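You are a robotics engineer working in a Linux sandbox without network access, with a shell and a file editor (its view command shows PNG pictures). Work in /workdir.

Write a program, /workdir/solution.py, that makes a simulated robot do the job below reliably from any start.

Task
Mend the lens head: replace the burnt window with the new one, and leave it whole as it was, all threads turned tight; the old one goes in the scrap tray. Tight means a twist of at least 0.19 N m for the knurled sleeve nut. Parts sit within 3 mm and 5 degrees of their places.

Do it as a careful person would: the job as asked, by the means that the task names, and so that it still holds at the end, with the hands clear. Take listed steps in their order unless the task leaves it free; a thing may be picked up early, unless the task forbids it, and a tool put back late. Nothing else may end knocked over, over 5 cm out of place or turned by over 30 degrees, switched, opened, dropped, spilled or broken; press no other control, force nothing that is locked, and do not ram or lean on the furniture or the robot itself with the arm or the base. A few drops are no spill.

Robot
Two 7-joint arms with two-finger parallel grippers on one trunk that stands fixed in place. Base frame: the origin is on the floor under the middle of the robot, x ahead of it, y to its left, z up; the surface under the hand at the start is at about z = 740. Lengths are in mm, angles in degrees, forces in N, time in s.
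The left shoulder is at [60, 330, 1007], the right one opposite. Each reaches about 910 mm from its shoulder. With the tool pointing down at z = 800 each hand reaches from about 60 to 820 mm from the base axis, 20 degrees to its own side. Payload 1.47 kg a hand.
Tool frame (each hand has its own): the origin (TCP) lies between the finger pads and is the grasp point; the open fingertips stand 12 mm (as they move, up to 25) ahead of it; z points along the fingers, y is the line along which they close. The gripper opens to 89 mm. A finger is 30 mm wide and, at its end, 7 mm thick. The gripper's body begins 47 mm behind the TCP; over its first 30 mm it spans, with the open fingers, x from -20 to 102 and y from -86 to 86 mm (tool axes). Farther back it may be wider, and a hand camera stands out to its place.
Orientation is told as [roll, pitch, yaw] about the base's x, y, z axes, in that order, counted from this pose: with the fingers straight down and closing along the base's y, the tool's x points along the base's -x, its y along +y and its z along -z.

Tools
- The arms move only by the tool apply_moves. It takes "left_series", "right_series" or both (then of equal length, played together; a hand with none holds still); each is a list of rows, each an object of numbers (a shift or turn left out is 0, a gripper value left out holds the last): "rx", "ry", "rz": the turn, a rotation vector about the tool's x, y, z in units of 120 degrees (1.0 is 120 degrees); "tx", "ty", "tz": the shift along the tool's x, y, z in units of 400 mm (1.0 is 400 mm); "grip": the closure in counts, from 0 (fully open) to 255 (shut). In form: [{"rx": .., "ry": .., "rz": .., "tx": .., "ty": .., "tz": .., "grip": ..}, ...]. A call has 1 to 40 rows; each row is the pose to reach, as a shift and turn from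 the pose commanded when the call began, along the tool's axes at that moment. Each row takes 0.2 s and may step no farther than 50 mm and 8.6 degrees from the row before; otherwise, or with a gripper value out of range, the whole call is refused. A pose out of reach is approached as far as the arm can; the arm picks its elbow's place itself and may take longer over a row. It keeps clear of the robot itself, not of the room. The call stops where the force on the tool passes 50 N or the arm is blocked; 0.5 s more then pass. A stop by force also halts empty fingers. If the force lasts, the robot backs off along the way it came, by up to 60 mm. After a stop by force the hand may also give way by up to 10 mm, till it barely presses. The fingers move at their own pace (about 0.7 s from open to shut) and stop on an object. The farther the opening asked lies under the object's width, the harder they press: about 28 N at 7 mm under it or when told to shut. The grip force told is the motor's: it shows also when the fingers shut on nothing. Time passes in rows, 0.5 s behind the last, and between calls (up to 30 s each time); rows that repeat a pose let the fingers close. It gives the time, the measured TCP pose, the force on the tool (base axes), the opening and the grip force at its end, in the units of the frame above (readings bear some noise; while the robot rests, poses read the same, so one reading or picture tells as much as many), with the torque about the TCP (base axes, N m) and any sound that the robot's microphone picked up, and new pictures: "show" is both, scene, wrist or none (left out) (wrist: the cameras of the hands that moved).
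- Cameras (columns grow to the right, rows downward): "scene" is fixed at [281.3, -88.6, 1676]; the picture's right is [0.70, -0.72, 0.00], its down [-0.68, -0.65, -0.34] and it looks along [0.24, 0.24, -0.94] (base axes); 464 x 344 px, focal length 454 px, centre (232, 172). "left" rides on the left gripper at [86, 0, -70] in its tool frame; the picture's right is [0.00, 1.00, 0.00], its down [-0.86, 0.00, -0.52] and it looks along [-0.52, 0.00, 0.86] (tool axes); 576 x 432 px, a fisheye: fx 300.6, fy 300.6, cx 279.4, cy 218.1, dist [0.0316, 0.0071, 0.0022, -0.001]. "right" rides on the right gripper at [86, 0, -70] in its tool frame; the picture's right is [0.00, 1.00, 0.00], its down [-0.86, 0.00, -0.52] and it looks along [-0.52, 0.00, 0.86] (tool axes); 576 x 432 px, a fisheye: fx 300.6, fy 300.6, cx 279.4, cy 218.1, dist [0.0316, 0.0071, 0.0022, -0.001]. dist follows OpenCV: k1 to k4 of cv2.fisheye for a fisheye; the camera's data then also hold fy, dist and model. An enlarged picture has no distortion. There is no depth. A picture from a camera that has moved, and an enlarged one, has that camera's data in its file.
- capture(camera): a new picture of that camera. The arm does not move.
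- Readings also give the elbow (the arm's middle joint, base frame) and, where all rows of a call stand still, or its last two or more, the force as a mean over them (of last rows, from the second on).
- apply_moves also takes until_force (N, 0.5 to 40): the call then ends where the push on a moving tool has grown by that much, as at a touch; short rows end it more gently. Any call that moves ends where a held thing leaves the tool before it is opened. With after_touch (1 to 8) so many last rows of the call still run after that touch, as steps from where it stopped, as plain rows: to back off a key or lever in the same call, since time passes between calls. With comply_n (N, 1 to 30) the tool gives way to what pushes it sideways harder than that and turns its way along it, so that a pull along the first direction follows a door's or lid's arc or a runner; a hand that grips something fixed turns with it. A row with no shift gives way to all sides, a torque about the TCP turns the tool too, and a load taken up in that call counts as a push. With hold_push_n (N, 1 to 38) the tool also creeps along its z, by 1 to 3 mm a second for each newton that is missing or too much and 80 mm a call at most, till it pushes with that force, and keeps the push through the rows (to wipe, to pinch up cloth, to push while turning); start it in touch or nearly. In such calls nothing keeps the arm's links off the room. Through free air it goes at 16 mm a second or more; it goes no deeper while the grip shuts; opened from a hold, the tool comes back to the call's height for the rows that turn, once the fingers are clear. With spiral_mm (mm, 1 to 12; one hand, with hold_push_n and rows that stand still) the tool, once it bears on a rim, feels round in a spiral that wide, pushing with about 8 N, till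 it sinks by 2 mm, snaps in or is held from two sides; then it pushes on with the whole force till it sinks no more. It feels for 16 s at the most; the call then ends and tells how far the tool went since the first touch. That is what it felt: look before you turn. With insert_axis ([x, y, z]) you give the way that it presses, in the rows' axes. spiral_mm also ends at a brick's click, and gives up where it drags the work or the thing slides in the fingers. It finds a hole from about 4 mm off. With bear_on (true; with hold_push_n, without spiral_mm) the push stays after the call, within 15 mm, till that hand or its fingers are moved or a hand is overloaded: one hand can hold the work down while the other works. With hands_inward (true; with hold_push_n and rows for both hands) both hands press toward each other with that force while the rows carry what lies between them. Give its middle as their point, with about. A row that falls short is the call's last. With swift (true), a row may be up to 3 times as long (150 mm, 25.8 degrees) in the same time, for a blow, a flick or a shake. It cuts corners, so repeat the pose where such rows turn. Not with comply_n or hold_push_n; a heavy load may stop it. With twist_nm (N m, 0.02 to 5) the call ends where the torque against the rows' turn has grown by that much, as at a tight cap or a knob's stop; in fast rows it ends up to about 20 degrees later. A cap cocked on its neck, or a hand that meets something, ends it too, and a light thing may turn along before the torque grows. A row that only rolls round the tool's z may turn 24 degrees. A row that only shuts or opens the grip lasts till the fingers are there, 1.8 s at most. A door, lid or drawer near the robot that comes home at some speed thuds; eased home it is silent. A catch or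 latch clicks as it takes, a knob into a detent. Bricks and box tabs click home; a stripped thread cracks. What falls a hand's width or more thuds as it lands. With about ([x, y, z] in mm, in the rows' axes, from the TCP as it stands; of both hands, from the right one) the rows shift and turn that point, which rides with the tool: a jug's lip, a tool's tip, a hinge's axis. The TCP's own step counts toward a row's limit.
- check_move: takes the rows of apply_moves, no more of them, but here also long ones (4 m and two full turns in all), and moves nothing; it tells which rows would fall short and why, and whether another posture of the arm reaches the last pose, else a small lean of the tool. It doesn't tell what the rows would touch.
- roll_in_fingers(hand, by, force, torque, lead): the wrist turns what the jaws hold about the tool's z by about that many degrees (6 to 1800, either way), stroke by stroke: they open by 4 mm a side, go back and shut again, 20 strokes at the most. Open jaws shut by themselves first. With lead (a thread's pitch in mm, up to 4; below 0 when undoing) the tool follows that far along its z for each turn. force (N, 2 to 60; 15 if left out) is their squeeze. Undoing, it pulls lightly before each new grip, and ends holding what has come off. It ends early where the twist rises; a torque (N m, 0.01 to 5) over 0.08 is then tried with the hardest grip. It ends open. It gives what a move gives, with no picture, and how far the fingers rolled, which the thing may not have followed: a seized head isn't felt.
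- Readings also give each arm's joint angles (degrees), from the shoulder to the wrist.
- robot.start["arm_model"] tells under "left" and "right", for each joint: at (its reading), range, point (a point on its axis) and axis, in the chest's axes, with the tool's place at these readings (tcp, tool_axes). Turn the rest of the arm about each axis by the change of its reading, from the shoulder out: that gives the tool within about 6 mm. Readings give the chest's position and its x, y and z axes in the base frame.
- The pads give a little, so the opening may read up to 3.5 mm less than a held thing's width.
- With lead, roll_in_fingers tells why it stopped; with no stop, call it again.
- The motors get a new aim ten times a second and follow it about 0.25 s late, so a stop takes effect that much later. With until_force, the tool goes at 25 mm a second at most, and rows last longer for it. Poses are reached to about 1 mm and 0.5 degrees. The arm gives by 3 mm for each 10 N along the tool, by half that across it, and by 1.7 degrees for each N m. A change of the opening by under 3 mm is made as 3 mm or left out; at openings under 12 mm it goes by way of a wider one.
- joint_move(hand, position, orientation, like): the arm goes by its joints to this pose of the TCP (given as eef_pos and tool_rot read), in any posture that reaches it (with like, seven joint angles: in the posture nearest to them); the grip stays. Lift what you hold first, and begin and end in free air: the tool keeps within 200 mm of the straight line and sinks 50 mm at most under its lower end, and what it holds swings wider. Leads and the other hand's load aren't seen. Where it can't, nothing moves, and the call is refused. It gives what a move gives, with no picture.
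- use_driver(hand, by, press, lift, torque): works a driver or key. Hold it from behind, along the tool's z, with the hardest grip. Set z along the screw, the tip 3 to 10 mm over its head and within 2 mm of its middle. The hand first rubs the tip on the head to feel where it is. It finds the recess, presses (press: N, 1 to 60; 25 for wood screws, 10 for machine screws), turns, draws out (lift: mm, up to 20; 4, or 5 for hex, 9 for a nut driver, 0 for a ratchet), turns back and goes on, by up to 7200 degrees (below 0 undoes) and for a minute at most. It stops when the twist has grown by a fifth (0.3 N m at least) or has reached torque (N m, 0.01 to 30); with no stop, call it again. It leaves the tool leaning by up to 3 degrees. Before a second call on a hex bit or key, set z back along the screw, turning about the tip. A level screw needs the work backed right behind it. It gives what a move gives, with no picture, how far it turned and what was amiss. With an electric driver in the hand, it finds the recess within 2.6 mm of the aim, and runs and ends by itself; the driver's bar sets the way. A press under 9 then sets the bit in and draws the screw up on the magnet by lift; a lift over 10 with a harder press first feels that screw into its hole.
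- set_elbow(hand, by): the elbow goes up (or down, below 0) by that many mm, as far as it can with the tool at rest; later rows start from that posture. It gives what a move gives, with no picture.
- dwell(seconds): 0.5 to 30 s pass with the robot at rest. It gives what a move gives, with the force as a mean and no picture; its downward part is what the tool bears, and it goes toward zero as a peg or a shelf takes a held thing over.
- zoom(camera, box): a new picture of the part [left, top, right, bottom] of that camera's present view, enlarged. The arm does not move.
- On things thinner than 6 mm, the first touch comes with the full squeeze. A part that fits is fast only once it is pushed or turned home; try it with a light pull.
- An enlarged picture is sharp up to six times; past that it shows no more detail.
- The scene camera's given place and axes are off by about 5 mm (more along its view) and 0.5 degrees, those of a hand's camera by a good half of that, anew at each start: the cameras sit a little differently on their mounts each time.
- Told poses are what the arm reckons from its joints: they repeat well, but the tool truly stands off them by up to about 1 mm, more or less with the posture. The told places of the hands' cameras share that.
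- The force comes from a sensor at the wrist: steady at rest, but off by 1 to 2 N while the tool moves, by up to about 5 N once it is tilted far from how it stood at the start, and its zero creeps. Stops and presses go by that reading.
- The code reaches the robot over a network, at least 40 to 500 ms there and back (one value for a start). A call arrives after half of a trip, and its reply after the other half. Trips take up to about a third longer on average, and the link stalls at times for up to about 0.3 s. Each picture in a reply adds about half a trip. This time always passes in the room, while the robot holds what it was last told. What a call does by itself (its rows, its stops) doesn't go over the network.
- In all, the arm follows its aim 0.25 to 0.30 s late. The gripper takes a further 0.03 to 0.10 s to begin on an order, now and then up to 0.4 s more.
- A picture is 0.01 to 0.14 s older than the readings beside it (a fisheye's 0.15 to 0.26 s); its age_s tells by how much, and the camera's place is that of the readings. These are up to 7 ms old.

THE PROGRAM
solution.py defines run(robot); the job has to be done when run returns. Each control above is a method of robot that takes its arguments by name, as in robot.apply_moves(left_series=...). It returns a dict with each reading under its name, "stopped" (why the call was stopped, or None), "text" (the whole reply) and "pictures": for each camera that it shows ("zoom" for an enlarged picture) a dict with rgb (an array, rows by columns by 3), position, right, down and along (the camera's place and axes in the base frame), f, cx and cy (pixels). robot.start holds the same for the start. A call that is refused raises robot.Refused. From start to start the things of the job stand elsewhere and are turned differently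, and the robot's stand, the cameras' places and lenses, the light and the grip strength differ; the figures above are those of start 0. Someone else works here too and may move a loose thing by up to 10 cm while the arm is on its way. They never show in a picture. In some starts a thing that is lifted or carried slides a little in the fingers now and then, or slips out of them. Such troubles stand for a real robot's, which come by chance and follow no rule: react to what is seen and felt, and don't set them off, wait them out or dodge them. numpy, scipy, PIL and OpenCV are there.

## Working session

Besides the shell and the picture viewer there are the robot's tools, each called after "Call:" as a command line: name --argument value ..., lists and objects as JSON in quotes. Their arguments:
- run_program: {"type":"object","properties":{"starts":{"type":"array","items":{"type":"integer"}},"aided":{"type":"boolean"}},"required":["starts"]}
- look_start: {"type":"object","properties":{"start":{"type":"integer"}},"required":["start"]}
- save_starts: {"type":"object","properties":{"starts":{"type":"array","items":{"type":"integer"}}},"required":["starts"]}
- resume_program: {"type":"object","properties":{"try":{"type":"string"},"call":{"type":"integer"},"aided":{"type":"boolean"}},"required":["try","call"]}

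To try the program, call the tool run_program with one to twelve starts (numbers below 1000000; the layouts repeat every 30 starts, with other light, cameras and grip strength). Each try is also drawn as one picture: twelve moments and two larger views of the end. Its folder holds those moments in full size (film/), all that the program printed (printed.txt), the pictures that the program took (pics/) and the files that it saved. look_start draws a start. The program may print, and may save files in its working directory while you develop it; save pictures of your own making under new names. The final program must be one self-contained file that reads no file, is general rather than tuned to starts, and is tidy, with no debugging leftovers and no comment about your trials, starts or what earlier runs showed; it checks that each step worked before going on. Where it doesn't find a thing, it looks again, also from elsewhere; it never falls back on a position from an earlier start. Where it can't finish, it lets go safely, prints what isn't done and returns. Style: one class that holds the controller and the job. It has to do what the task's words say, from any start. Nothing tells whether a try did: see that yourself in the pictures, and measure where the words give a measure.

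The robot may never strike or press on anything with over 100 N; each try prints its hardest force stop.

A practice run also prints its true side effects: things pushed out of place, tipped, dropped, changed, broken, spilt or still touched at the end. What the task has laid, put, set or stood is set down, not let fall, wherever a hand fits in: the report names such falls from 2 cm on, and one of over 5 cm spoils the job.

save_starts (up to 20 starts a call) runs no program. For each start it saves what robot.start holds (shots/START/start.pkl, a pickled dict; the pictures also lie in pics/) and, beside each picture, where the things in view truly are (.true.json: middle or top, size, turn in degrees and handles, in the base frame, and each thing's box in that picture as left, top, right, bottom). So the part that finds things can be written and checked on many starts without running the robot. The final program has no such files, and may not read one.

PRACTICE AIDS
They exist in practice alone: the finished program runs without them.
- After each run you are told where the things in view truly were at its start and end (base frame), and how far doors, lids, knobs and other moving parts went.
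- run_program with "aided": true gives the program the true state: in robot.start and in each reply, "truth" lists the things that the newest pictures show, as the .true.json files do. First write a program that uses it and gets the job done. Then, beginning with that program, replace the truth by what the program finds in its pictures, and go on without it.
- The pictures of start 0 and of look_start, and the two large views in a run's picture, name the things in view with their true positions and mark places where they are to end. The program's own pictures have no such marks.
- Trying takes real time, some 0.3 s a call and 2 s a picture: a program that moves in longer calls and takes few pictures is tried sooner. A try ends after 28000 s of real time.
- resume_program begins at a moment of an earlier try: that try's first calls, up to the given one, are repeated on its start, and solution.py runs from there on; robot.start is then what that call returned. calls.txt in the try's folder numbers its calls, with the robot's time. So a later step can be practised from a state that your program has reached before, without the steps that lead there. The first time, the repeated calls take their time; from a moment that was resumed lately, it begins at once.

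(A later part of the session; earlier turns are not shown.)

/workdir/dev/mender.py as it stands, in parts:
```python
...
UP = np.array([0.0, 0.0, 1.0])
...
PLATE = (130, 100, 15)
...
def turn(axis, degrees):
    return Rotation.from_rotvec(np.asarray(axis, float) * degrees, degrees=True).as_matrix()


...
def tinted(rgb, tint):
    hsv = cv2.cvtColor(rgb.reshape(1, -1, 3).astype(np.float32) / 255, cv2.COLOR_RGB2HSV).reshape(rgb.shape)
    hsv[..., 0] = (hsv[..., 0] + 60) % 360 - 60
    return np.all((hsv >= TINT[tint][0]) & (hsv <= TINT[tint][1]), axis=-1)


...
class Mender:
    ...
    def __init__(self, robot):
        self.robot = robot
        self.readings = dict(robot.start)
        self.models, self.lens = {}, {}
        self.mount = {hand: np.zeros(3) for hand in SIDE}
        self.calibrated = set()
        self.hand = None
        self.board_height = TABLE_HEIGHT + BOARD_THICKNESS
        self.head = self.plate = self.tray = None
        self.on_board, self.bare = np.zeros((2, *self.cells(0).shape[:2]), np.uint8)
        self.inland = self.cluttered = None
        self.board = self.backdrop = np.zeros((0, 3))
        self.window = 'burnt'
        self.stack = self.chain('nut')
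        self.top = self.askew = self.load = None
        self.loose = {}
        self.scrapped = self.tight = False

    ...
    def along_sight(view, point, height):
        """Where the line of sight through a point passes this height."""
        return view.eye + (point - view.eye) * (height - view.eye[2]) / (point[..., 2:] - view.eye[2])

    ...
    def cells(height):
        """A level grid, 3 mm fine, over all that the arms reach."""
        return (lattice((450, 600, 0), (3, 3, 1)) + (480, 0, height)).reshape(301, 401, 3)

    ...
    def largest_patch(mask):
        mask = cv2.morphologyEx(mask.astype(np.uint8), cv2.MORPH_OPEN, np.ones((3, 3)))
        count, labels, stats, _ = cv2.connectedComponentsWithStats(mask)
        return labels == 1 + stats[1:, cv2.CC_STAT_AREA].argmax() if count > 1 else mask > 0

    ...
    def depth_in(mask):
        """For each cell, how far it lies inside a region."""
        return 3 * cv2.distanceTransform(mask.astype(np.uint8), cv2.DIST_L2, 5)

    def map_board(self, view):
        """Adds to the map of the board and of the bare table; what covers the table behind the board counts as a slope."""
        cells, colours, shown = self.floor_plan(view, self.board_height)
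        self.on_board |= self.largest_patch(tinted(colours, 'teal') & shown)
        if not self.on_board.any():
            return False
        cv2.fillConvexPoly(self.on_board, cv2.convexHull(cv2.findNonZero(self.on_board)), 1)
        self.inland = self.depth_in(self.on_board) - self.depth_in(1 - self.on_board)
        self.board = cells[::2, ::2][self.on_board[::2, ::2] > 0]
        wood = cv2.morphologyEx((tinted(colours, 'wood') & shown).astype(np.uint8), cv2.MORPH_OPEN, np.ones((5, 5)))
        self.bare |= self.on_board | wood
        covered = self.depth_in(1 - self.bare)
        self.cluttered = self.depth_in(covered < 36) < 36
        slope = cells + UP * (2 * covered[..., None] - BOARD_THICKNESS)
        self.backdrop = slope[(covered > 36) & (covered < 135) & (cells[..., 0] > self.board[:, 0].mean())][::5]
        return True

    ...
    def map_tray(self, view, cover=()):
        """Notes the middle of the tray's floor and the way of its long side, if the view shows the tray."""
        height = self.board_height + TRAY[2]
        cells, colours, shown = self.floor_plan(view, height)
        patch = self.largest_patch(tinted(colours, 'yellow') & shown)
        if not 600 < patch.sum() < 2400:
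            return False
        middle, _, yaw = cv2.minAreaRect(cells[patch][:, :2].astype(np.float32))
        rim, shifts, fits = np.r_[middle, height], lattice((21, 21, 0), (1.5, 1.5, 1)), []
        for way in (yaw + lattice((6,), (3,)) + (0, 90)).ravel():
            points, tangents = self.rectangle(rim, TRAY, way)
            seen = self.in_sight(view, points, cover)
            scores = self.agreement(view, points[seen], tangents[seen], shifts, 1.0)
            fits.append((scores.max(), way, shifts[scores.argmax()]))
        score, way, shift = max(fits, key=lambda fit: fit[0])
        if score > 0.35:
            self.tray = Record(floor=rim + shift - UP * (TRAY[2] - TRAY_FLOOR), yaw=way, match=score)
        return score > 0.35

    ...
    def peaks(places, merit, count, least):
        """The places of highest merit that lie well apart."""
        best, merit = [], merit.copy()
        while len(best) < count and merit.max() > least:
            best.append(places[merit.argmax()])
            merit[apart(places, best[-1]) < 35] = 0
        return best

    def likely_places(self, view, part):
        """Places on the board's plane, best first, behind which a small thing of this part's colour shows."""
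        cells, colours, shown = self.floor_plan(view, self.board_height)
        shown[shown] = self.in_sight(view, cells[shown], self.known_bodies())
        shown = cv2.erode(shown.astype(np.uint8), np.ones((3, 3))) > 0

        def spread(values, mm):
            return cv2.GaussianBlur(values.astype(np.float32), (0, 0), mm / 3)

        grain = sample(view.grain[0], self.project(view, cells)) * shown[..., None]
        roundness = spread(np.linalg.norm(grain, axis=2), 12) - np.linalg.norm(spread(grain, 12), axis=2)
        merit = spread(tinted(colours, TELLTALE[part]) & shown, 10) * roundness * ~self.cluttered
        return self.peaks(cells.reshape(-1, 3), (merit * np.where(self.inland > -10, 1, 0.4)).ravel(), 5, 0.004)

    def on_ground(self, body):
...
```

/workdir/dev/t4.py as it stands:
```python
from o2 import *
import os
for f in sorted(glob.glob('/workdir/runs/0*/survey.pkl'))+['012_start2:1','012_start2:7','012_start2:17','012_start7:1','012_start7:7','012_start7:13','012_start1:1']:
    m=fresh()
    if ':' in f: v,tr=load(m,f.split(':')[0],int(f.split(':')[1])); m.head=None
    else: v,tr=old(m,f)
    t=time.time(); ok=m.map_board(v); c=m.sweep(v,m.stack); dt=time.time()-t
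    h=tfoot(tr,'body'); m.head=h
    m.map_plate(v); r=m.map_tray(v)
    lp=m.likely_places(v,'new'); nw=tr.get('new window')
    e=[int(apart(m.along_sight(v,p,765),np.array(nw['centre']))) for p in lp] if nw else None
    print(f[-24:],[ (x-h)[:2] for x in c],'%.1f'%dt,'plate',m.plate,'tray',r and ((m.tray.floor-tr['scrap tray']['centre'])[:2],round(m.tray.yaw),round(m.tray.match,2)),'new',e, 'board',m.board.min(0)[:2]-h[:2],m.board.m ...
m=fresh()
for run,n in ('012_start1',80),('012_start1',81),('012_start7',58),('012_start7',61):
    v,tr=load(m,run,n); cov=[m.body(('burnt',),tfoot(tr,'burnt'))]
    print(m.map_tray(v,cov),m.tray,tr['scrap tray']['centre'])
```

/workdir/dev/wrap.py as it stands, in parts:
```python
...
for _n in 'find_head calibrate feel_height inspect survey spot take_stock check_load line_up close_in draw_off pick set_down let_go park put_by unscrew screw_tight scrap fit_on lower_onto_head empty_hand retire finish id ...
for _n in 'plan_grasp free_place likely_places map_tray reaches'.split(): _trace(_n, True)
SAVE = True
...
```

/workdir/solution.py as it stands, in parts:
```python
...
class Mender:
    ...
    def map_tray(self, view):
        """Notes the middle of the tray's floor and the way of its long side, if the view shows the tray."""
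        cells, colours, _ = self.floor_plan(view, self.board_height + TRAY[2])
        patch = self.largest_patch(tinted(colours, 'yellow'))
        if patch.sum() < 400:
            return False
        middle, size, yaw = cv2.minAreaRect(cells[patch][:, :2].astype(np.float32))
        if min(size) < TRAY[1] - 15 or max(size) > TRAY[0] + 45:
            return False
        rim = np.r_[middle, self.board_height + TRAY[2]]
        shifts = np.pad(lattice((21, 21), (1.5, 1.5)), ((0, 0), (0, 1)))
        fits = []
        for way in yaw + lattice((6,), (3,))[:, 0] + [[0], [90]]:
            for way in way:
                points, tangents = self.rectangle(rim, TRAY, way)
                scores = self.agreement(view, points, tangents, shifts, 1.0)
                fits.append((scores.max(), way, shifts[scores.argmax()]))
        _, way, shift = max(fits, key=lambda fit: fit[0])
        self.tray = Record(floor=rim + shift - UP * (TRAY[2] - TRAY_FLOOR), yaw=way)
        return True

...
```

View /workdir/pics/show.png

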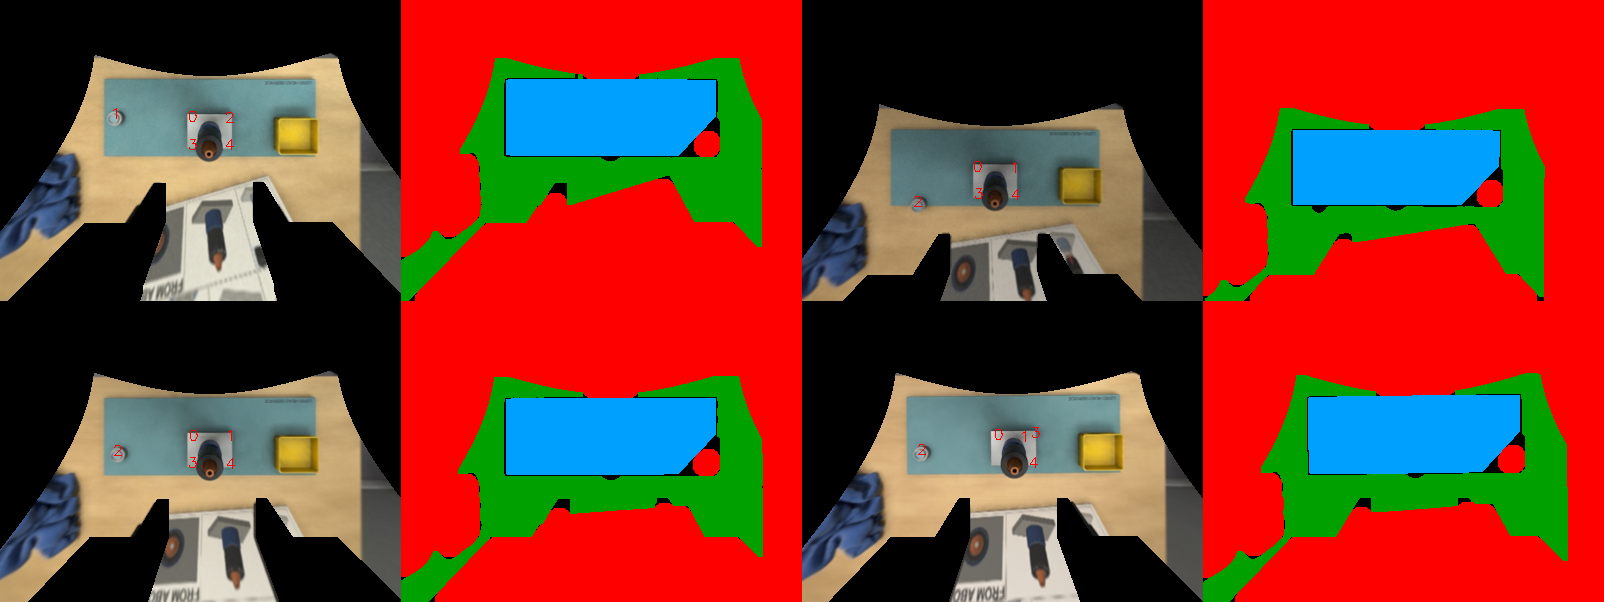

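```bash
cd /workdir && cat > dev/ed.py <<'EOF'
P='/workdir/dev/mender.py'
s=open(P).read()
def rep(a,b,n=1):
    global s
    assert s.count(a)==n,(s.count(a),a)
    s=s.replace(a,b)
def between(a,b,new):
    global s
    assert s.count(a)==1,(s.count(a),a)
    i=s.index(a); j=s.index(b,i)
    s=s[:i]+new+s[j:]
def save():
    import ast; ast.parse(s); open(P,'w').write(s)
EOF
cd dev && python - <<'EOF'
from ed import *
rep("self.on_board, self.bare = np.zeros","self.teal, self.wood = np.zeros")
between("        self.on_board |= self.largest_patch","        self.cluttered = self.depth_in",'''        self.teal |= self.largest_patch(tinted(colours, 'teal') & shown)
        self.wood |= cv2.morphologyEx((tinted(colours, 'wood') & shown).astype(np.uint8), cv2.MORPH_OPEN, np.ones((5, 5)))
        if not self.teal.any():
            return False
        corners = cv2.boxPoints(cv2.minAreaRect(cv2.findNonZero(self.teal))).round().astype(np.int32)
        board = cv2.fillConvexPoly(np.zeros_like(self.teal), corners, 1)
        self.inland = self.depth_in(board) - self.depth_in(1 - board)
        self.board = cells[::2, ::2][board[::2, ::2] > 0]
        covered = self.depth_in(1 - (board | self.wood))
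''')
rep("""        return self.peaks(cells.reshape(-1, 3), (merit * np.where(self.inland > -10, 1, 0.4)).ravel(), 5, 0.004)
""","""        from_head = (self.along_sight(view, cells, self.board_height + PLATE[2]) - self.head) @ turn(UP, self.plate)
        on_plate = np.all(abs(from_head[..., :2]) < np.array(PLATE[:2]) / 2 + 8, axis=2)
        merit[on_plate | (self.inland < -10)] *= 0.3
        return self.peaks(cells.reshape(-1, 3), merit.ravel(), 6, 0.003)
""")
rep(", yaw=way, match=score)",", yaw=way)")
save()
EOF
sed -i 's/,round(m.tray.match,2)//' t4.py; python t4.py | sed 's/\[array.*plate/ plate/' | cut -c1-170
```

```text
ns/009_start2/survey.pkl  plate 90 tray (array([-4.5,  3.5]), 90) new [15, 20, 227, 292, 325, 304] board [-155. -314.] [ 73. 316.]
ns/009_start3/survey.pkl  plate 90 tray (array([ 0.5, -3.5]), 90) new [12, 21, 220, 326, 233, 579] board [-147. -312.] [ 75. 312.]
ns/009_start6/survey.pkl  plate 90 tray (array([-1., -9.]), 90) new [12, 29, 204, 297, 176, 281] board [-147. -310.] [ 75. 308.]
ns/010_start0/survey.pkl  plate 90 tray (array([-2. , -0.5]), 90) new [15, 21, 130, 212, 80, 179] board [-157. -318.] [ 77. 318.]
ns/010_start1/survey.pkl  plate 90 tray (array([ 1.5, -2. ]), 90) new [8, 25, 219, 324, 213, 322] board [-143. -312.] [ 79. 312.]
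s/010_start30/survey.pkl  plate 90 tray (array([-0.5, -5. ]), 90) new [9, 25, 122, 207, 79, 123] board [-145. -312.] [ 77. 306.]
s/010_start31/survey.pkl  plate 90 tray (array([-6.,  4.]), 90) new [9, 228, 301, 25, 334, 324] board [-155. -312.] [ 79. 318.]
s/010_start32/survey.pkl  plate 90 tray (array([ 3. , -2.5]), 90) new [13, 20, 213, 314, 191, 380] board [-149. -314.] [ 79. 310.]
s/010_start33/survey.pkl  plate 90 tray (array([-4. ,  2.5]), 90) new [14, 19, 223, 329, 233, 338] board [-153. -324.] [ 81. 318.]
s/010_start34/survey.pkl  plate 90 tray (array([-1.5, -3.5]), 90) new [8, 205, 309, 25, 220, 163] board [-149. -312.] [ 73. 306.]
ns/010_start4/survey.pkl  plate 90 tray (array([ 0. , -0.5]), 90) new [10, 205, 312, 23, 164, 323] board [-149. -306.] [ 73. 312.]
ns/010_start5/survey.pkl  plate 90 tray (array([-1. , -6.5]), 90) new [8, 210, 104, 144, 361, 227] board [-147. -300.] [ 75. 306.]
ns/010_start7/survey.pkl  plate 90 tray (array([-2. ,  2.5]), 90) new [7, 74, 168, 135, 38, 109] board [-151. -312.] [ 77. 318.]
ns/010_start8/survey.pkl  plate 90 tray (array([-5., -7.]), 90) new [13, 168, 277, 191, 21, 202] board [-151. -314.] [ 71. 304.]
ns/010_start9/survey.pkl  plate 90 tray (array([ 0.5, -7.5]), 90) new [8, 274, 168, 202, 191, 25] board [-147. -310.] [ 75. 308.]
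012_start2:1  plate 90 tray (array([-4.5,  5. ]), 90) new [14, 22, 217, 317, 306, 385] board [-155. -308.] [ 73. 322.]
012_start2:7  plate 90 tray (array([ -7.5, -14.5]), 90) new [10, 24, 221, 198, 327, 452] board [-155. -314.] [ 73. 298.]
012_start2:17  plate 90 tray (array([ -7.5, -14.5]), 90) new [10, 24, 223, 198, 328, 455] board [-155. -314.] [ 73. 298.]
012_start7:1  plate 88 tray (array([-2. , -0.5]), 90) new [15, 24, 174, 153, 72, 194] board [-151. -312.] [ 71. 318.]
012_start7:7  plate 92 tray (array([1., 4.]), 90) new [8, 27, 71, 110, 167, 35] board [-151. -312.] [ 77. 318.]
012_start7:13  plate 90 tray (array([-3.5,  1. ]), 90) new [12, 164, 151, 67, 185, 435] board [-157. -306.] [ 71. 318.]
012_start1:1  plate 90 tray (array([-3., -5.]), 90) new [12, 215, 22, 320, 210, 459] board [-149. -318.] [ 73. 306.]
True namespace(floor=array([477. , 276. , 755.6]), yaw=np.float64(90.0)) [477.0, 275.0, 766.0]
True namespace(floor=array([477. , 276. , 755.6]), yaw=np.float64(90.0)) [477.0, 275.0, 766.0]
True namespace(floor=array([526.5, 124.5, 755.8]), yaw=np.float64(90.0)) [527.0, 125.0, 766.0]
True namespace(floor=array([525. , 124.5, 755.8]), yaw=np.float64(90.0)) [527.0, 125.0, 766.0]
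```

```bash
cd /workdir && sed -i "s/^for _n in 'plan_grasp free_place/for _n in 'uppermost sweep plan_grasp free_place/" dev/wrap.py && cat dev/mender.py dev/wrap.py > solution.py && python -c "import ast;ast.parse(open('solution.py').read())" && python -m pyflakes dev/mender.py 2>&1 | head
```

```text
python3.13: No module named pyflakes
```

Call:
run_program --starts '[0,1,2,3,4,5,6,8,9,30,35,37]' --aided true

```text
start 0: the program ran to its end; ended at 362 s after 231 calls; force stops 0; side effects: none; picture: runs/013_start0/film.png
truly, at the start (base frame, mm): new window middle [574.0, -103.0, 761.0], turned -99.0 degrees; copper nozzle middle [517.0, 30.0, 868.0], turned -90.0 degrees; knurled sleeve nut middle [517.0, 30.0, 840.0], turned -90.0 degrees; scrap tray top [527.0, 275.0, 756.0], turned -90.0 degrees; lens head middle [517.0, 30.0, 791.0], turned -90.0 degrees; teal kit board middle [482.0, 30.0, 746.0], turned -90.0 degrees; scrap tray middle [527.0, 275.0, 766.0], turned -90.0 degrees
truly, at the end (base frame, mm): copper nozzle middle [516.0, 30.0, 868.0], turned -88.0 degrees; knurled sleeve nut middle [517.0, 31.0, 840.0], turned -40.0 degrees; burnt window middle [527.0, 275.0, 765.0], turned -88.0 degrees; scrap tray top [527.0, 275.0, 756.0], turned -90.0 degrees; scrap tray middle [527.0, 275.0, 766.0], turned -90.0 degrees
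Taking stock again: the sleeve nut is not where it was
The lens head is mended.

start 1: the program ran to its end; ended at 301 s after 218 calls; force stops 0; side effects: none; picture: runs/013_start1/film.png
truly, at the start (base frame, mm): new window middle [482.0, -236.0, 761.0], turned 150.0 degrees; copper nozzle middle [467.0, 30.0, 868.0], turned -90.0 degrees; knurled sleeve nut middle [467.0, 30.0, 840.0], turned -90.0 degrees; scrap tray top [477.0, 275.0, 756.0], turned -90.0 degrees; scrap tray middle [477.0, 275.0, 766.0], turned -90.0 degrees; lens head middle [467.0, 30.0, 791.0], turned -90.0 degrees; teal kit board middle [432.0, 30.0, 746.0], turned -90.0 degrees
truly, at the end (base frame, mm): copper nozzle middle [467.0, 29.0, 868.0], turned -90.0 degrees; knurled sleeve nut middle [467.0, 30.0, 840.0], turned -70.0 degrees; burnt window middle [478.0, 274.0, 765.0], turned -90.0 degrees; scrap tray top [477.0, 275.0, 756.0], turned -90.0 degrees; scrap tray middle [477.0, 275.0, 766.0], turned -90.0 degrees; blue t-shirt middle [643.0, -471.0, 786.0], its own corners (two of the hem, then the upper outer ends) [[686.0, -373.0, 742.0], [668.0, -405.0, 741.0], [604.0, -374.0, 771.0], [618.0, -375.0, 744.0]], the middle of its top edge [622.0, -529.0, 819.0], 12% lying open
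The lens head is mended.

start 2: the program ran to its end; ended at 321 s after 215 calls; force stops 0; side effects: none; picture: runs/013_start2/film.png
truly, at the start (base frame, mm): new window middle [523.0, -318.0, 761.0], turned 60.0 degrees; copper nozzle middle [467.0, -70.0, 868.0], turned -90.0 degrees; knurled sleeve nut middle [467.0, -70.0, 840.0], turned -90.0 degrees; scrap tray top [477.0, 175.0, 756.0], turned -90.0 degrees; lens head middle [467.0, -70.0, 791.0], turned -90.0 degrees; scrap tray middle [477.0, 175.0, 766.0], turned -90.0 degrees; teal kit board middle [432.0, -70.0, 746.0], turned -90.0 degrees; lens head leaflet middle [715.0, -119.0, 873.0], turned -80.0 degrees
truly, at the end (base frame, mm): copper nozzle middle [467.0, -69.0, 868.0], turned -109.0 degrees; knurled sleeve nut middle [466.0, -70.0, 840.0], turned -48.0 degrees; burnt window middle [477.0, 173.0, 765.0], turned -89.0 degrees; scrap tray top [477.0, 175.0, 756.0], turned -90.0 degrees; scrap tray middle [477.0, 175.0, 766.0], turned -90.0 degrees; lens head middle [466.0, -70.0, 791.0], turned -90.0 degrees
The lens head is mended.

start 3: the program ran to its end; ended at 318 s after 223 calls; force stops 0; side effects: none; picture: runs/013_start3/film.png
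truly, at the start (base frame, mm): new window middle [382.0, -245.0, 761.0], turned 125.0 degrees; copper nozzle middle [417.0, 30.0, 868.0], turned -90.0 degrees; knurled sleeve nut middle [417.0, 30.0, 840.0], turned -90.0 degrees; scrap tray top [427.0, 275.0, 756.0], turned -90.0 degrees; lens head middle [417.0, 30.0, 791.0], turned -90.0 degrees; teal kit board middle [382.0, 30.0, 746.0], turned -90.0 degrees; scrap tray middle [427.0, 275.0, 766.0], turned -90.0 degrees; lens head leaflet middle [713.0, 37.0, 873.0], turned -73.0 degrees; blue t-shirt middle [593.0, -471.0, 786.0], its own corners (two of the hem, then the upper outer ends) [[636.0, -373.0, 742.0], [618.0, -405.0, 741.0], [554.0, -374.0, 771.0], [568.0, -375.0, 744.0]], the middle of its top edge [572.0, -529.0, 819.0], 12% lying open
truly, at the end (base frame, mm): copper nozzle middle [417.0, 30.0, 868.0], turned -104.0 degrees; knurled sleeve nut middle [416.0, 31.0, 840.0], turned -67.0 degrees; burnt window middle [427.0, 273.0, 765.0], turned -90.0 degrees; scrap tray top [427.0, 275.0, 756.0], turned -90.0 degrees; scrap tray middle [427.0, 275.0, 766.0], turned -90.0 degrees; blue t-shirt middle [593.0, -471.0, 786.0], its own corners (two of the hem, then the upper outer ends) [[636.0, -373.0, 742.0], [618.0, -405.0, 741.0], [554.0, -374.0, 771.0], [568.0, -375.0, 744.0]], the middle of its top edge [572.0, -529.0, 819.0], 12% lying open
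The lens head is mended.

start 4: the program ran to its end; ended at 326 s after 221 calls; force stops 0; side effects: none; picture: runs/013_start4/film.png
truly, at the start (base frame, mm): new window middle [412.0, -224.0, 761.0], turned 103.0 degrees; copper nozzle middle [467.0, 30.0, 868.0], turned -90.0 degrees; knurled sleeve nut middle [467.0, 30.0, 840.0], turned -90.0 degrees; scrap tray top [477.0, 275.0, 756.0], turned -90.0 degrees; lens head middle [467.0, 30.0, 791.0], turned -90.0 degrees; teal kit board middle [432.0, 30.0, 746.0], turned -90.0 degrees; scrap tray middle [477.0, 275.0, 766.0], turned -90.0 degrees
truly, at the end (base frame, mm): copper nozzle middle [467.0, 30.0, 868.0], turned -90.0 degrees; knurled sleeve nut middle [466.0, 30.0, 840.0], turned -68.0 degrees; burnt window middle [478.0, 274.0, 765.0], turned -91.0 degrees; scrap tray top [477.0, 275.0, 756.0], turned -90.0 degrees; scrap tray middle [477.0, 275.0, 766.0], turned -90.0 degrees; blue t-shirt middle [643.0, -471.0, 786.0], its own corners (two of the hem, then the upper outer ends) [[686.0, -373.0, 742.0], [668.0, -405.0, 741.0], [604.0, -374.0, 771.0], [618.0, -375.0, 744.0]], the middle of its top edge [622.0, -529.0, 819.0], 12% lying open
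The lens head is mended.

start 5: the program ran to its end; ended at 658 s after 448 calls; force stops 0; side effects: none; picture: runs/013_start5/film.png
truly, at the start (base frame, mm): new window middle [373.0, -126.0, 761.0], turned -142.0 degrees; copper nozzle middle [417.0, 30.0, 868.0], turned -90.0 degrees; knurled sleeve nut middle [417.0, 30.0, 840.0], turned -90.0 degrees; scrap tray top [427.0, 275.0, 756.0], turned -90.0 degrees; lens head middle [417.0, 30.0, 791.0], turned -90.0 degrees; teal kit board middle [382.0, 30.0, 746.0], turned -90.0 degrees; scrap tray middle [427.0, 275.0, 766.0], turned -90.0 degrees; lens head leaflet middle [654.0, 32.0, 873.0], turned -100.0 degrees
truly, at the end (base frame, mm): new window middle [417.0, 30.0, 834.0], turned -137.0 degrees; air ring middle [417.0, 31.0, 847.0], turned -90.0 degrees; copper nozzle middle [417.0, 31.0, 868.0], turned -90.0 degrees; knurled sleeve nut middle [302.0, 29.0, 777.0], turned -75.0 degrees; burnt window middle [426.0, 273.0, 765.0], turned -89.0 degrees; scrap tray top [427.0, 275.0, 756.0], turned -90.0 degrees; scrap tray middle [427.0, 275.0, 766.0], turned -90.0 degrees; blue t-shirt middle [593.0, -471.0, 786.0], its own corners (two of the hem, then the upper outer ends) [[636.0, -373.0, 742.0], [618.0, -405.0, 741.0], [554.0, -374.0, 771.0], [568.0, -375.0, 744.0]], the middle of its top edge [572.0, -529.0, 819.0], 12% lying open
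Taking stock again: the new window is not where it was
Taking stock again: the new window is not where it was
Taking stock again: the new window is not where it was
Taking stock again: the new window is not where it was
Taking stock again: the new window is not where it was
Taking stock again: the new window is not where it was
Taking stock again: the sleeve nut is not in the fingers as it was
Taking stock again: the sleeve nut is not in the fingers as it was
Taking stock again: the sleeve nut is not in the fingers as it was
Taking stock again: the sleeve nut is not in the fingers as it was
Taking stock again: the sleeve nut is not in the fingers as it was
Taking stock again: the sleeve nut is not in the fingers as it was
Taking stock again: the sleeve nut is not in the fingers as it was
Not done: the head is not whole; the sleeve nut is not tightened on the new window

start 6: the program ran to its end; ended at 490 s after 309 calls; force stops 0; side effects: none; picture: runs/013_start6/film.png
truly, at the start (base frame, mm): new window middle [641.0, -246.0, 761.0], turned 45.0 degrees; copper nozzle middle [567.0, -20.0, 868.0], turned -90.0 degrees; knurled sleeve nut middle [567.0, -20.0, 840.0], turned -90.0 degrees; scrap tray top [577.0, 225.0, 756.0], turned -90.0 degrees; scrap tray middle [577.0, 225.0, 766.0], turned -90.0 degrees; lens head middle [567.0, -20.0, 791.0], turned -90.0 degrees; teal kit board middle [532.0, -20.0, 746.0], turned -90.0 degrees
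truly, at the end (base frame, mm): copper nozzle middle [566.0, -20.0, 868.0], turned -91.0 degrees; knurled sleeve nut middle [566.0, -19.0, 840.0], turned -98.0 degrees; burnt window middle [579.0, 224.0, 765.0], turned -90.0 degrees; scrap tray top [577.0, 225.0, 756.0], turned -90.0 degrees; scrap tray middle [577.0, 225.0, 766.0], turned -90.0 degrees
Taking stock again: the new window is not in the fingers as it was
Taking stock again: the new window is not where it was
The lens head is mended.

start 8: the program ran to its end; ended at 345 s after 214 calls; force stops 0; side effects: none; picture: runs/013_start8/film.png
truly, at the start (base frame, mm): new window middle [468.0, -295.0, 761.0], turned 48.0 degrees; copper nozzle middle [517.0, -70.0, 868.0], turned -90.0 degrees; knurled sleeve nut middle [517.0, -70.0, 840.0], turned -90.0 degrees; scrap tray top [527.0, 175.0, 756.0], turned -90.0 degrees; scrap tray middle [527.0, 175.0, 766.0], turned -90.0 degrees; lens head middle [517.0, -70.0, 791.0], turned -90.0 degrees; teal kit board middle [482.0, -70.0, 746.0], turned -90.0 degrees
truly, at the end (base frame, mm): copper nozzle middle [517.0, -71.0, 868.0], turned -110.0 degrees; knurled sleeve nut middle [517.0, -71.0, 840.0], turned -38.0 degrees; burnt window middle [527.0, 173.0, 765.0], turned -89.0 degrees; scrap tray top [527.0, 175.0, 756.0], turned -90.0 degrees; scrap tray middle [527.0, 175.0, 766.0], turned -90.0 degrees
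The lens head is mended.

start 9: the program ran to its end; ended at 341 s after 215 calls; force stops 0; side effects: none; picture: runs/013_start9/film.png
truly, at the start (base frame, mm): new window middle [508.0, -240.0, 761.0], turned -125.0 degrees; copper nozzle middle [567.0, -20.0, 868.0], turned -90.0 degrees; knurled sleeve nut middle [567.0, -20.0, 840.0], turned -90.0 degrees; scrap tray top [577.0, 225.0, 756.0], turned -90.0 degrees; scrap tray middle [577.0, 225.0, 766.0], turned -90.0 degrees; lens head middle [567.0, -20.0, 791.0], turned -90.0 degrees; teal kit board middle [532.0, -20.0, 746.0], turned -90.0 degrees
truly, at the end (base frame, mm): copper nozzle middle [567.0, -21.0, 868.0], turned -90.0 degrees; knurled sleeve nut middle [566.0, -21.0, 840.0], turned -50.0 degrees; burnt window middle [577.0, 225.0, 765.0], turned -89.0 degrees; scrap tray top [577.0, 225.0, 756.0], turned -90.0 degrees; scrap tray middle [577.0, 225.0, 766.0], turned -90.0 degrees
The lens head is mended.

start 30: the program ran to its end; ended at 344 s after 226 calls; force stops 0; side effects: none; picture: runs/013_start30/film.png
truly, at the start (base frame, mm): new window middle [574.0, -103.0, 761.0], turned -99.0 degrees; copper nozzle middle [517.0, 30.0, 868.0], turned -90.0 degrees; knurled sleeve nut middle [517.0, 30.0, 840.0], turned -90.0 degrees; scrap tray top [527.0, 275.0, 756.0], turned -90.0 degrees; lens head middle [517.0, 30.0, 791.0], turned -90.0 degrees; scrap tray middle [527.0, 275.0, 766.0], turned -90.0 degrees; teal kit board middle [482.0, 30.0, 746.0], turned -90.0 degrees
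truly, at the end (base frame, mm): copper nozzle middle [518.0, 29.0, 868.0], turned -88.0 degrees; knurled sleeve nut middle [517.0, 29.0, 840.0], turned -39.0 degrees; burnt window middle [527.0, 272.0, 765.0], turned -89.0 degrees; scrap tray top [527.0, 275.0, 756.0], turned -90.0 degrees; scrap tray middle [527.0, 275.0, 766.0], turned -90.0 degrees
The lens head is mended.

start 35: the program ran to its end; ended at 332 s after 217 calls; force stops 0; side effects: none; picture: runs/013_start35/film.png
truly, at the start (base frame, mm): new window middle [373.0, -126.0, 761.0], turned -142.0 degrees; copper nozzle middle [417.0, 30.0, 868.0], turned -90.0 degrees; knurled sleeve nut middle [417.0, 30.0, 840.0], turned -90.0 degrees; scrap tray top [427.0, 275.0, 756.0], turned -90.0 degrees; scrap tray middle [427.0, 275.0, 766.0], turned -90.0 degrees; lens head middle [417.0, 30.0, 791.0], turned -90.0 degrees; teal kit board middle [382.0, 30.0, 746.0], turned -90.0 degrees; lens head leaflet middle [654.0, 32.0, 873.0], turned -100.0 degrees; blue t-shirt middle [593.0, -471.0, 786.0], its own corners (two of the hem, then the upper outer ends) [[636.0, -373.0, 742.0], [618.0, -405.0, 741.0], [554.0, -374.0, 771.0], [568.0, -375.0, 744.0]], the middle of its top edge [572.0, -529.0, 819.0], 12% lying open
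truly, at the end (base frame, mm): copper nozzle middle [416.0, 31.0, 868.0], turned -109.0 degrees; knurled sleeve nut middle [416.0, 31.0, 840.0], turned -66.0 degrees; burnt window middle [427.0, 275.0, 765.0], turned -90.0 degrees; scrap tray top [427.0, 275.0, 756.0], turned -90.0 degrees; scrap tray middle [427.0, 275.0, 766.0], turned -90.0 degrees; blue t-shirt middle [593.0, -471.0, 786.0], its own corners (two of the hem, then the upper outer ends) [[636.0, -373.0, 742.0], [618.0, -405.0, 741.0], [554.0, -374.0, 771.0], [568.0, -375.0, 744.0]], the middle of its top edge [572.0, -529.0, 819.0], 12% lying open
The lens head is mended.

start 37: the program ran to its end; ended at 329 s after 220 calls; force stops 0; side effects: none; picture: runs/013_start37/film.png
truly, at the start (base frame, mm): new window middle [530.0, -222.0, 761.0], turned -99.0 degrees; copper nozzle middle [517.0, -120.0, 868.0], turned -90.0 degrees; knurled sleeve nut middle [517.0, -120.0, 840.0], turned -90.0 degrees; scrap tray top [527.0, 125.0, 756.0], turned -90.0 degrees; lens head middle [517.0, -120.0, 791.0], turned -90.0 degrees; teal kit board middle [482.0, -120.0, 746.0], turned -90.0 degrees; scrap tray middle [527.0, 125.0, 766.0], turned -90.0 degrees
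truly, at the end (base frame, mm): copper nozzle middle [517.0, -120.0, 868.0], turned -91.0 degrees; knurled sleeve nut middle [517.0, -120.0, 840.0], turned -96.0 degrees; burnt window middle [529.0, 123.0, 765.0], turned -90.0 degrees; scrap tray top [527.0, 125.0, 756.0], turned -90.0 degrees; lens head middle [517.0, -120.0, 791.0], turned -90.0 degrees; teal kit board middle [482.0, -120.0, 746.0], turned -90.0 degrees; scrap tray middle [527.0, 125.0, 766.0], turned -90.0 degrees
The lens head is mended.
```

```bash
cd /workdir && cat > dev/tight.sh <<'EOF'
for d in "$@"; do echo "== $d"; awk '/^> screw_tight/{f=1} f&&/torque grew/{g=1} g&&/^ *#/{print} g&&/let_go/{exit}' $d/log.txt | sed -E 's/\[.stopped.*//' | awk '{for(i=1;i<=NF;i++){if($i=="Tz")t=$(i+1); if($i=="J7")j=$(i+1)}; printf "%s@%s ", t, j} END{print ""}'; done
EOF
bash dev/tight.sh runs/013_* | paste - -; for s in 0 6; do echo "=== $s"; grep -n -B14 "PRINT Taking" runs/013_start$s/log.txt | cut -c1-250; done
```

```text
== runs/013_start0	-0.21@85.4 0.22@86.6 0.2@88.7 0.25@90.4 0.27@92.2 0.3@93.8 
== runs/013_start1	-0.22@79.7 0.24@80.8 0.28@82.6 0.3@84.4 
== runs/013_start2	-0.21@79.8 0.22@80.8 0.25@82.6 0.27@84.5 0.3@86.4 0.31@88.3 
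== runs/013_start3	-0.18@84.7 0.19@85.7 0.21@87.9 0.23@89.6 0.11@91.4 0.11@93.0 0.2@94.7 0.26@96.3 0.29@98.3 
== runs/013_start30	-0.21@85.5 0.22@86.5 0.26@88.7 0.27@90.4 0.3@92.1 
== runs/013_start35	-0.21@80.7 0.24@81.8 0.24@83.6 0.29@85.5 
== runs/013_start37	-0.2@66.8 0.21@67.8 0.23@69.7 0.25@71.8 0.27@73.8 0.31@75.7 
== runs/013_start4	-0.05@82.0 0.29@83.4 
== runs/013_start5	
== runs/013_start6	-0.18@81.6 0.24@82.6 0.25@84.5 0.28@86.2 0.3@88.1 
== runs/013_start8	-0.01@81.2 0.31@82.5 
== runs/013_start9	-0.23@80.0 0.22@81.0 0.25@83.0 0.26@84.6 0.28@86.5 0.32@88.5 
=== 0
268-      recognise view38 <nozzle [515.6  32.4 848.5] tilt 0.5 hd -18 m 0.83 err [-0.3  1.4 -1.5] truetilt 0> colour True
269-    < uppermost (view38) = <nozzle [515.6  32.4 848.5] tilt 0.5 hd -18 m 0.83 err [-0.3  1.4 -1.5] truetilt 0> cpu 0.8
270-  stack ('body', 'neck', 'new', 'ring', 'nozzle') askew None head [515.6  31.7 751.2] loose (<nut [398.4  13.5 751.2] tilt 0.2 hd -22 m 0.73 err [-0.5  1.4 -0.8] truetilt 0>, <burnt [527.8 274.1 755.2] tilt 0.4 hd -1 m 0.88 err [ 0.9 -0.9 -0.8] t
271-> fit_on (nut)
272-    < reaches (right, [398.5  13.4 789.4], R(yaw -30 pitch 0.0)) = True cpu 0.0
273-  < plan_grasp (right, <nut [398.4  13.5 751.2] tilt 0.2 hd -22 m 0.73 err [-0.5  1.4 -0.8] truetilt 0>) = grasp(yaw -30 pitch 0->0 end False open 70 cost 4) cpu 0.1
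274-  > pick (right, <nut [398.4  13.5 751.2] tilt 0.2 hd -22 m 0.73 err [-0.5  1.4 -0.8] truetilt 0>)
275-    > line_up (right, <nut [398.4  13.5 751.2] tilt 0.2 hd -22 m 0.73 err [-0.5  1.4 -0.8] truetilt 0>)
276-        < reaches (right, [398.5  13.4 789.4], R(yaw -30 pitch 0.0)) = True cpu 0.0
277-      < plan_grasp (right, <nut [398.4  13.5 751.2] tilt 0.2 hd -22 m 0.73 err [-0.5  1.4 -0.8] truetilt 0>) = grasp(yaw -30 pitch 0->0 end False open 70 cost 4) cpu 0.1
278-      #163 242.4 r 4  [399.2, 13.1, 928.2] [0.0, 0.0, -30.1] F [-0.2, -0.1, -0.2] Tz 0.0 gap 56.3 J7 -83.7 el 1268  
279-      #164 243.8 r 3  [397.8, 14.1, 851.4] [-0.1, 0.1, -29.7] F [-0.2, -0.5, 0.0] Tz 0.01 gap 56.3 J7 -78.5 el 1248  nut [406  30 780] t5
280-      #165 244.9 r 1 g54 [397.8, 14.1, 851.5] [0.0, 0.1, -29.7] F [-0.2, -0.5, 0.0] Tz 0.0 gap 70.5 J7 -78.5 el 1248  nut [418  62 777] t0
281-      recognise view39 <nut [409.7  11.  749.6] tilt 0.7 hd -38 m 0.17 err [ -8.  -51.2  -2.4] truetilt 0> colour True
282:PRINT Taking stock again: the sleeve nut is not where it was
=== 6
196-    > close_in (right, <new [ 638.8 -244.6  751.6] tilt 0.3 hd -20 m 0.68 err [-2.2  1.4 -0.4] truetilt 0>, grasp(yaw -30 pitch 0->0 end False open 57 cost 4))
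197-      #125 218.6 r 7  [639.2, -244.3, 778.8] [0.0, -0.1, -29.7] F [0.2, -0.3, -0.2] Tz 0.0 gap 56.4 J7 -103.4 el 1069  
198-      #126 220.4 r 1 g255 [638.7, -244.0, 779.0] [0.4, 0.1, -29.8] F [0.2, -0.2, -0.1] Tz 0.01 gap 39.6 J7 -103.5 el 1069  
199-    > draw_off (right, <new [ 638.8 -244.6  751.6] tilt 0.3 hd -20 m 0.68 err [-1.2  0.4 -0.4] truetilt 0>)
200-      #127 222.2 r 4  [638.7, -244.6, 786.8] [0.4, 0.0, -29.8] F [0.2, -0.4, -0.6] Tz 0.0 gap 39.6 J7 -103.6 el 1072  new [ 640 -245  769] t0
201-    < draw_off  = True cpu 0.0
202-  < pick  = grasp(yaw -30 pitch 0->0 end False open 57 cost 4) cpu 0.4
203-  > lower_onto_head (right)
204-    #128 224.1 r 5  [638.8, -243.8, 874.1] [0.4, 0.1, -29.8] F [0.3, -0.2, -0.6] Tz 0.01 gap 39.6 J7 -105.5 el 1110  new [ 640 -244  857] t0
205-    #129 227.5 r 12  [567.0, -19.7, 874.1] [0.1, -0.1, -29.8] F [0.2, -0.3, -0.4] Tz 0.0 gap 39.6 J7 -83.7 el 1114  new [568 -20 857] t0
206-    #130 228.8 r 2  [567.0, -19.6, 869.7] [-0.2, 0.0, -30.0] F [0.2, -0.2, -0.6] Tz 0.0 gap 39.6 J7 -83.5 el 1114  new [568 -20 852] t1
207-    > check_load (right)
208-      recognise view29 <new [566.3 -19.6 842.3] tilt 0.9 hd 50 m 0.56 err [-1.6  0.5  0.3] truetilt 1> colour True
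209-      recognise view30 <new [566.3 -19.6 842.3] tilt 0.9 hd 50 m 0.54 err [-1.6  0.5  0.3] truetilt 1> colour True
210:PRINT Taking stock again: the new window is not in the fingers as it was
--
243-    > spot (right, view32, new, <new [452.7  39.2 751.6] tilt 0.1 hd 100 m 0.00>)
244-      recognise view35 <new [451.9  39.4 750.8] tilt 0.2 hd 164 m 0.89 err [-2.2  0.4 -1.2] truetilt 0> colour True
245-stack ('body', 'neck') askew None head [564.9 -19.4 751.4] loose (<burnt [578.2 223.5 755. ] tilt 0.2 hd 110 m 0.88 err [-0.8 -0.5 -1. ] truetilt 0>, <nut [452.9 -51.  752.4] tilt 0.5 hd 110 m 0.79 err [-2.1  0.2  0.4] truetilt 0>, <ring+nozzle [
246-> fit_on (new)
247-    < reaches (right, [451.9  39.4 778.1], R(yaw -40 pitch 0.0)) = True cpu 0.0
248-  < plan_grasp (right, <new [451.9  39.4 750.8] tilt 0.2 hd 164 m 0.89 err [-2.2  0.4 -1.2] truetilt 0>) = grasp(yaw -40 pitch 0->0 end False open 57 cost 5) cpu 0.1
249-  > pick (right, <new [451.9  39.4 750.8] tilt 0.2 hd 164 m 0.89 err [-2.2  0.4 -1.2] truetilt 0>)
250-    > line_up (right, <new [451.9  39.4 750.8] tilt 0.2 hd 164 m 0.89 err [-2.2  0.4 -1.2] truetilt 0>)
251-        < reaches (right, [451.9  39.4 778.1], R(yaw -40 pitch 0.0)) = True cpu 0.0
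252-      < plan_grasp (right, <new [451.9  39.4 750.8] tilt 0.2 hd 164 m 0.89 err [-2.2  0.4 -1.2] truetilt 0>) = grasp(yaw -40 pitch 0->0 end False open 57 cost 5) cpu 0.1
253-      #151 260.8 r 7  [450.9, 40.1, 874.8] [0.1, 0.2, -40.1] F [0.1, -0.3, -0.1] Tz 0.0 gap 54.7 J7 -57.5 el 1134  
254-      #152 262.3 r 3  [453.1, 39.3, 806.9] [-0.2, 0.0, -40.1] F [0.1, -0.4, -0.3] Tz -0.01 gap 54.7 J7 -56.0 el 1112  new [486  90 762] t1
255-      #153 263.4 r 1 g91 [453.0, 39.4, 807.1] [-0.2, 0.0, -40.1] F [0.2, -0.5, -0.3] Tz 0.0 gap 58.1 J7 -56.0 el 1112  new [500 113 761] t0
256-      recognise view36 <new [450.8  38.9 752.9] tilt 0.6 hd 44 m 0.02 err [-49.1 -74.1   0.9] truetilt 0> colour True
257:PRINT Taking stock again: the new window is not where it was
```

```bash
cd /workdir && grep -n -B7 "PRINT Taking" runs/013_start5/log.txt | cut -c1-230 | sed -n '1,20p;48,78p'
```

```text
190-  > pick (right, <new [ 370.3 -126.5  750.6] tilt 0.2 hd -43 m 0.90 err [-2.7 -0.5 -1.4] truetilt 0>)
191-    > line_up (right, <new [ 370.3 -126.5  750.6] tilt 0.2 hd -43 m 0.90 err [-2.7 -0.5 -1.4] truetilt 0>)
192-        < reaches (right, [ 370.3 -126.5  777.8], R(yaw -30 pitch 0.0)) = True cpu 0.0
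193-      < plan_grasp (right, <new [ 370.3 -126.5  750.6] tilt 0.2 hd -43 m 0.90 err [-2.7 -0.5 -1.4] truetilt 0>) = grasp(yaw -30 pitch 0->0 end False open 57 cost 4) cpu 0.1
194-      #123 194.1 r 9  [370.3, -126.8, 874.2] [-0.1, 0.0, -29.9] F [0.2, -0.1, 0.0] Tz 0.0 gap 56.3 J7 -117.5 el 1304  
195-      #124 195.5 r 3  [370.2, -126.2, 807.5] [0.0, 0.0, -30.0] F [0.3, -0.1, 0.1] Tz 0.0 gap 56.3 J7 -116.9 el 1301  
196-      recognise view28 <new [ 370.2 -126.8  751.6] tilt 0.2 hd -74 m 0.58 err [-2.8 -0.8 -0.4] truetilt 0> colour True
197:PRINT Taking stock again: the new window is not where it was
--
227-    > line_up (right, <new [ 370.4 -126.6  750.5] tilt 0.2 hd -61 m 0.89 err [-2.6 -0.6 -1.5] truetilt 0>)
228-        < reaches (right, [ 370.4 -126.6  777.7], R(yaw -30 pitch 0.0)) = True cpu 0.0
229-      < plan_grasp (right, <new [ 370.4 -126.6  750.5] tilt 0.2 hd -61 m 0.89 err [-2.6 -0.6 -1.5] truetilt 0>) = grasp(yaw -30 pitch 0->0 end False open 57 cost 4) cpu 0.1
230-      #137 212.0 r 7  [371.0, -126.6, 874.6] [0.1, 0.0, -30.2] F [0.3, -0.1, 0.0] Tz 0.0 gap 70.4 J7 -118.1 el 1305  
231-      #138 213.4 r 3  [370.1, -127.0, 806.5] [0.1, 0.0, -30.2] F [0.2, -0.1, 0.1] Tz 0.0 gap 70.4 J7 -116.9 el 1301  
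232-      #139 214.6 r 1 g91 [369.9, -127.1, 806.5] [0.1, 0.0, -29.9] F [0.4, 0.1, -0.1] Tz 0.0 gap 57.2 J7 -117.1 el 1300  
233-      recognise view34 <new [ 370.4 -126.8  751.6] tilt 0.3 hd -54 m 0.58 err [-2.6 -0.9 -0.4] truetilt 0> colour True
234:PRINT Taking stock again: the new window is not where it was
--
264-    > line_up (right, <new [ 370.  -126.6  750.7] tilt 0.2 hd -52 m 0.89 err [-3.  -0.6 -1.3] truetilt 0>)
265-        < reaches (right, [ 370.  -126.6  777.9], R(yaw -30 pitch 0.0)) = True cpu 0.0
377-      < plan_grasp (right, <new [ 370.2 -126.6  750.3] tilt 0.2 hd -44 m 0.89 err [-2.8 -0.6 -1.7] truetilt 0>) = grasp(yaw -30 pitch 0->0 end False open 57 cost 4) cpu 0.1
378-      #197 286.9 r 7  [370.2, -127.8, 874.9] [0.1, -0.1, -29.9] F [0.4, 0.0, 0.1] Tz 0.0 gap 70.4 J7 -120.8 el 1303  
379-      #198 288.3 r 3  [369.5, -126.3, 807.0] [-0.2, 0.1, -29.9] F [0.5, 0.0, 0.3] Tz -0.01 gap 70.4 J7 -117.3 el 1300  
380-      #199 289.5 r 1 g91 [369.5, -126.4, 807.1] [-0.1, 0.0, -29.9] F [0.4, 0.0, 0.2] Tz -0.01 gap 57.2 J7 -117.3 el 1300  
381-      recognise view58 <new [ 370.1 -126.4  751.7] tilt 0.3 hd -58 m 0.57 err [-2.9 -0.4 -0.3] truetilt 0> colour True
382:PRINT Taking stock again: the new window is not where it was
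--
517-  < pick  = grasp(yaw -30 pitch 0->0 end False open 70 cost 4) cpu 0.4
518-  > lower_onto_head (right)
519-    #266 379.8 r 8  [300.9, 30.0, 938.0] [0.2, 0.2, -29.7] F [0.7, 0.1, -1.3] Tz 0.0 gap 52.4 J7 -97.6 el 1303  nut [302  29 925] t0
520-    #267 382.0 r 7  [414.1, 29.8, 935.5] [0.2, -0.1, -30.2] F [0.5, 0.1, -1.2] Tz 0.0 gap 52.4 J7 -100.4 el 1288  nut [416  29 923] t0
521-    > check_load (right)
522-      recognise view79 <nut [413.8  27.7 896.6] tilt 0.2 hd 179 m 0.50 err [-2.3 -1.3 -0.4] truetilt 0> colour True
523-      recognise view80 <nut [413.9  27.6 896.6] tilt 0.2 hd 178 m 0.54 err [-2.2 -1.4 -0.4] truetilt 0> colour True
524:PRINT Taking stock again: the sleeve nut is not in the fingers as it was
--
571-  < pick  = grasp(yaw -30 pitch 0->0 end False open 70 cost 4) cpu 0.4
572-  > lower_onto_head (right)
573-    #293 421.2 r 8  [301.3, 30.0, 937.9] [0.1, -0.1, -29.6] F [0.7, 0.1, -1.3] Tz -0.01 gap 52.0 J7 -97.6 el 1303  nut [303  29 926] t0
574-    #294 423.4 r 7  [414.5, 29.4, 936.2] [0.0, -0.2, -30.1] F [0.4, -0.1, -1.0] Tz -0.01 gap 52.0 J7 -100.1 el 1288  nut [416  29 924] t0
575-    > check_load (right)
576-      recognise view86 <nut [413.3  27.6 897.2] tilt 0.0 hd -2 m 0.50 err [-2.7 -0.4 -0.8] truetilt 0> colour True
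577-      recognise view87 <nut [413.2  27.6 897.2] tilt 0.1 hd -38 m 0.55 err [-2.7 -0.5 -0.8] truetilt 0> colour True
578:PRINT Taking stock again: the sleeve nut is not in the fingers as it was
--
625-  < pick  = grasp(yaw -30 pitch 0->0 end False open 70 cost 4) cpu 0.4
626-  > lower_onto_head (right)
627-    #320 460.3 r 8  [300.5, 29.7, 938.0] [0.3, 0.1, -30.3] F [0.6, -0.1, -0.9] Tz -0.01 gap 52.0 J7 -97.5 el 1303  nut [302  29 925] t0
628-    #321 462.5 r 7  [415.0, 29.9, 935.6] [-0.2, -0.1, -29.8] F [0.6, 0.1, -0.8] Tz 0.0 gap 52.0 J7 -100.0 el 1288  nut [416  29 923] t1
629-    > check_load (right)
630-      recognise view93 <nut [414.3  28.3 896.5] tilt 0.5 hd 79 m 0.49 err [-2.6 -0.5 -0.5] truetilt 1> colour True
```

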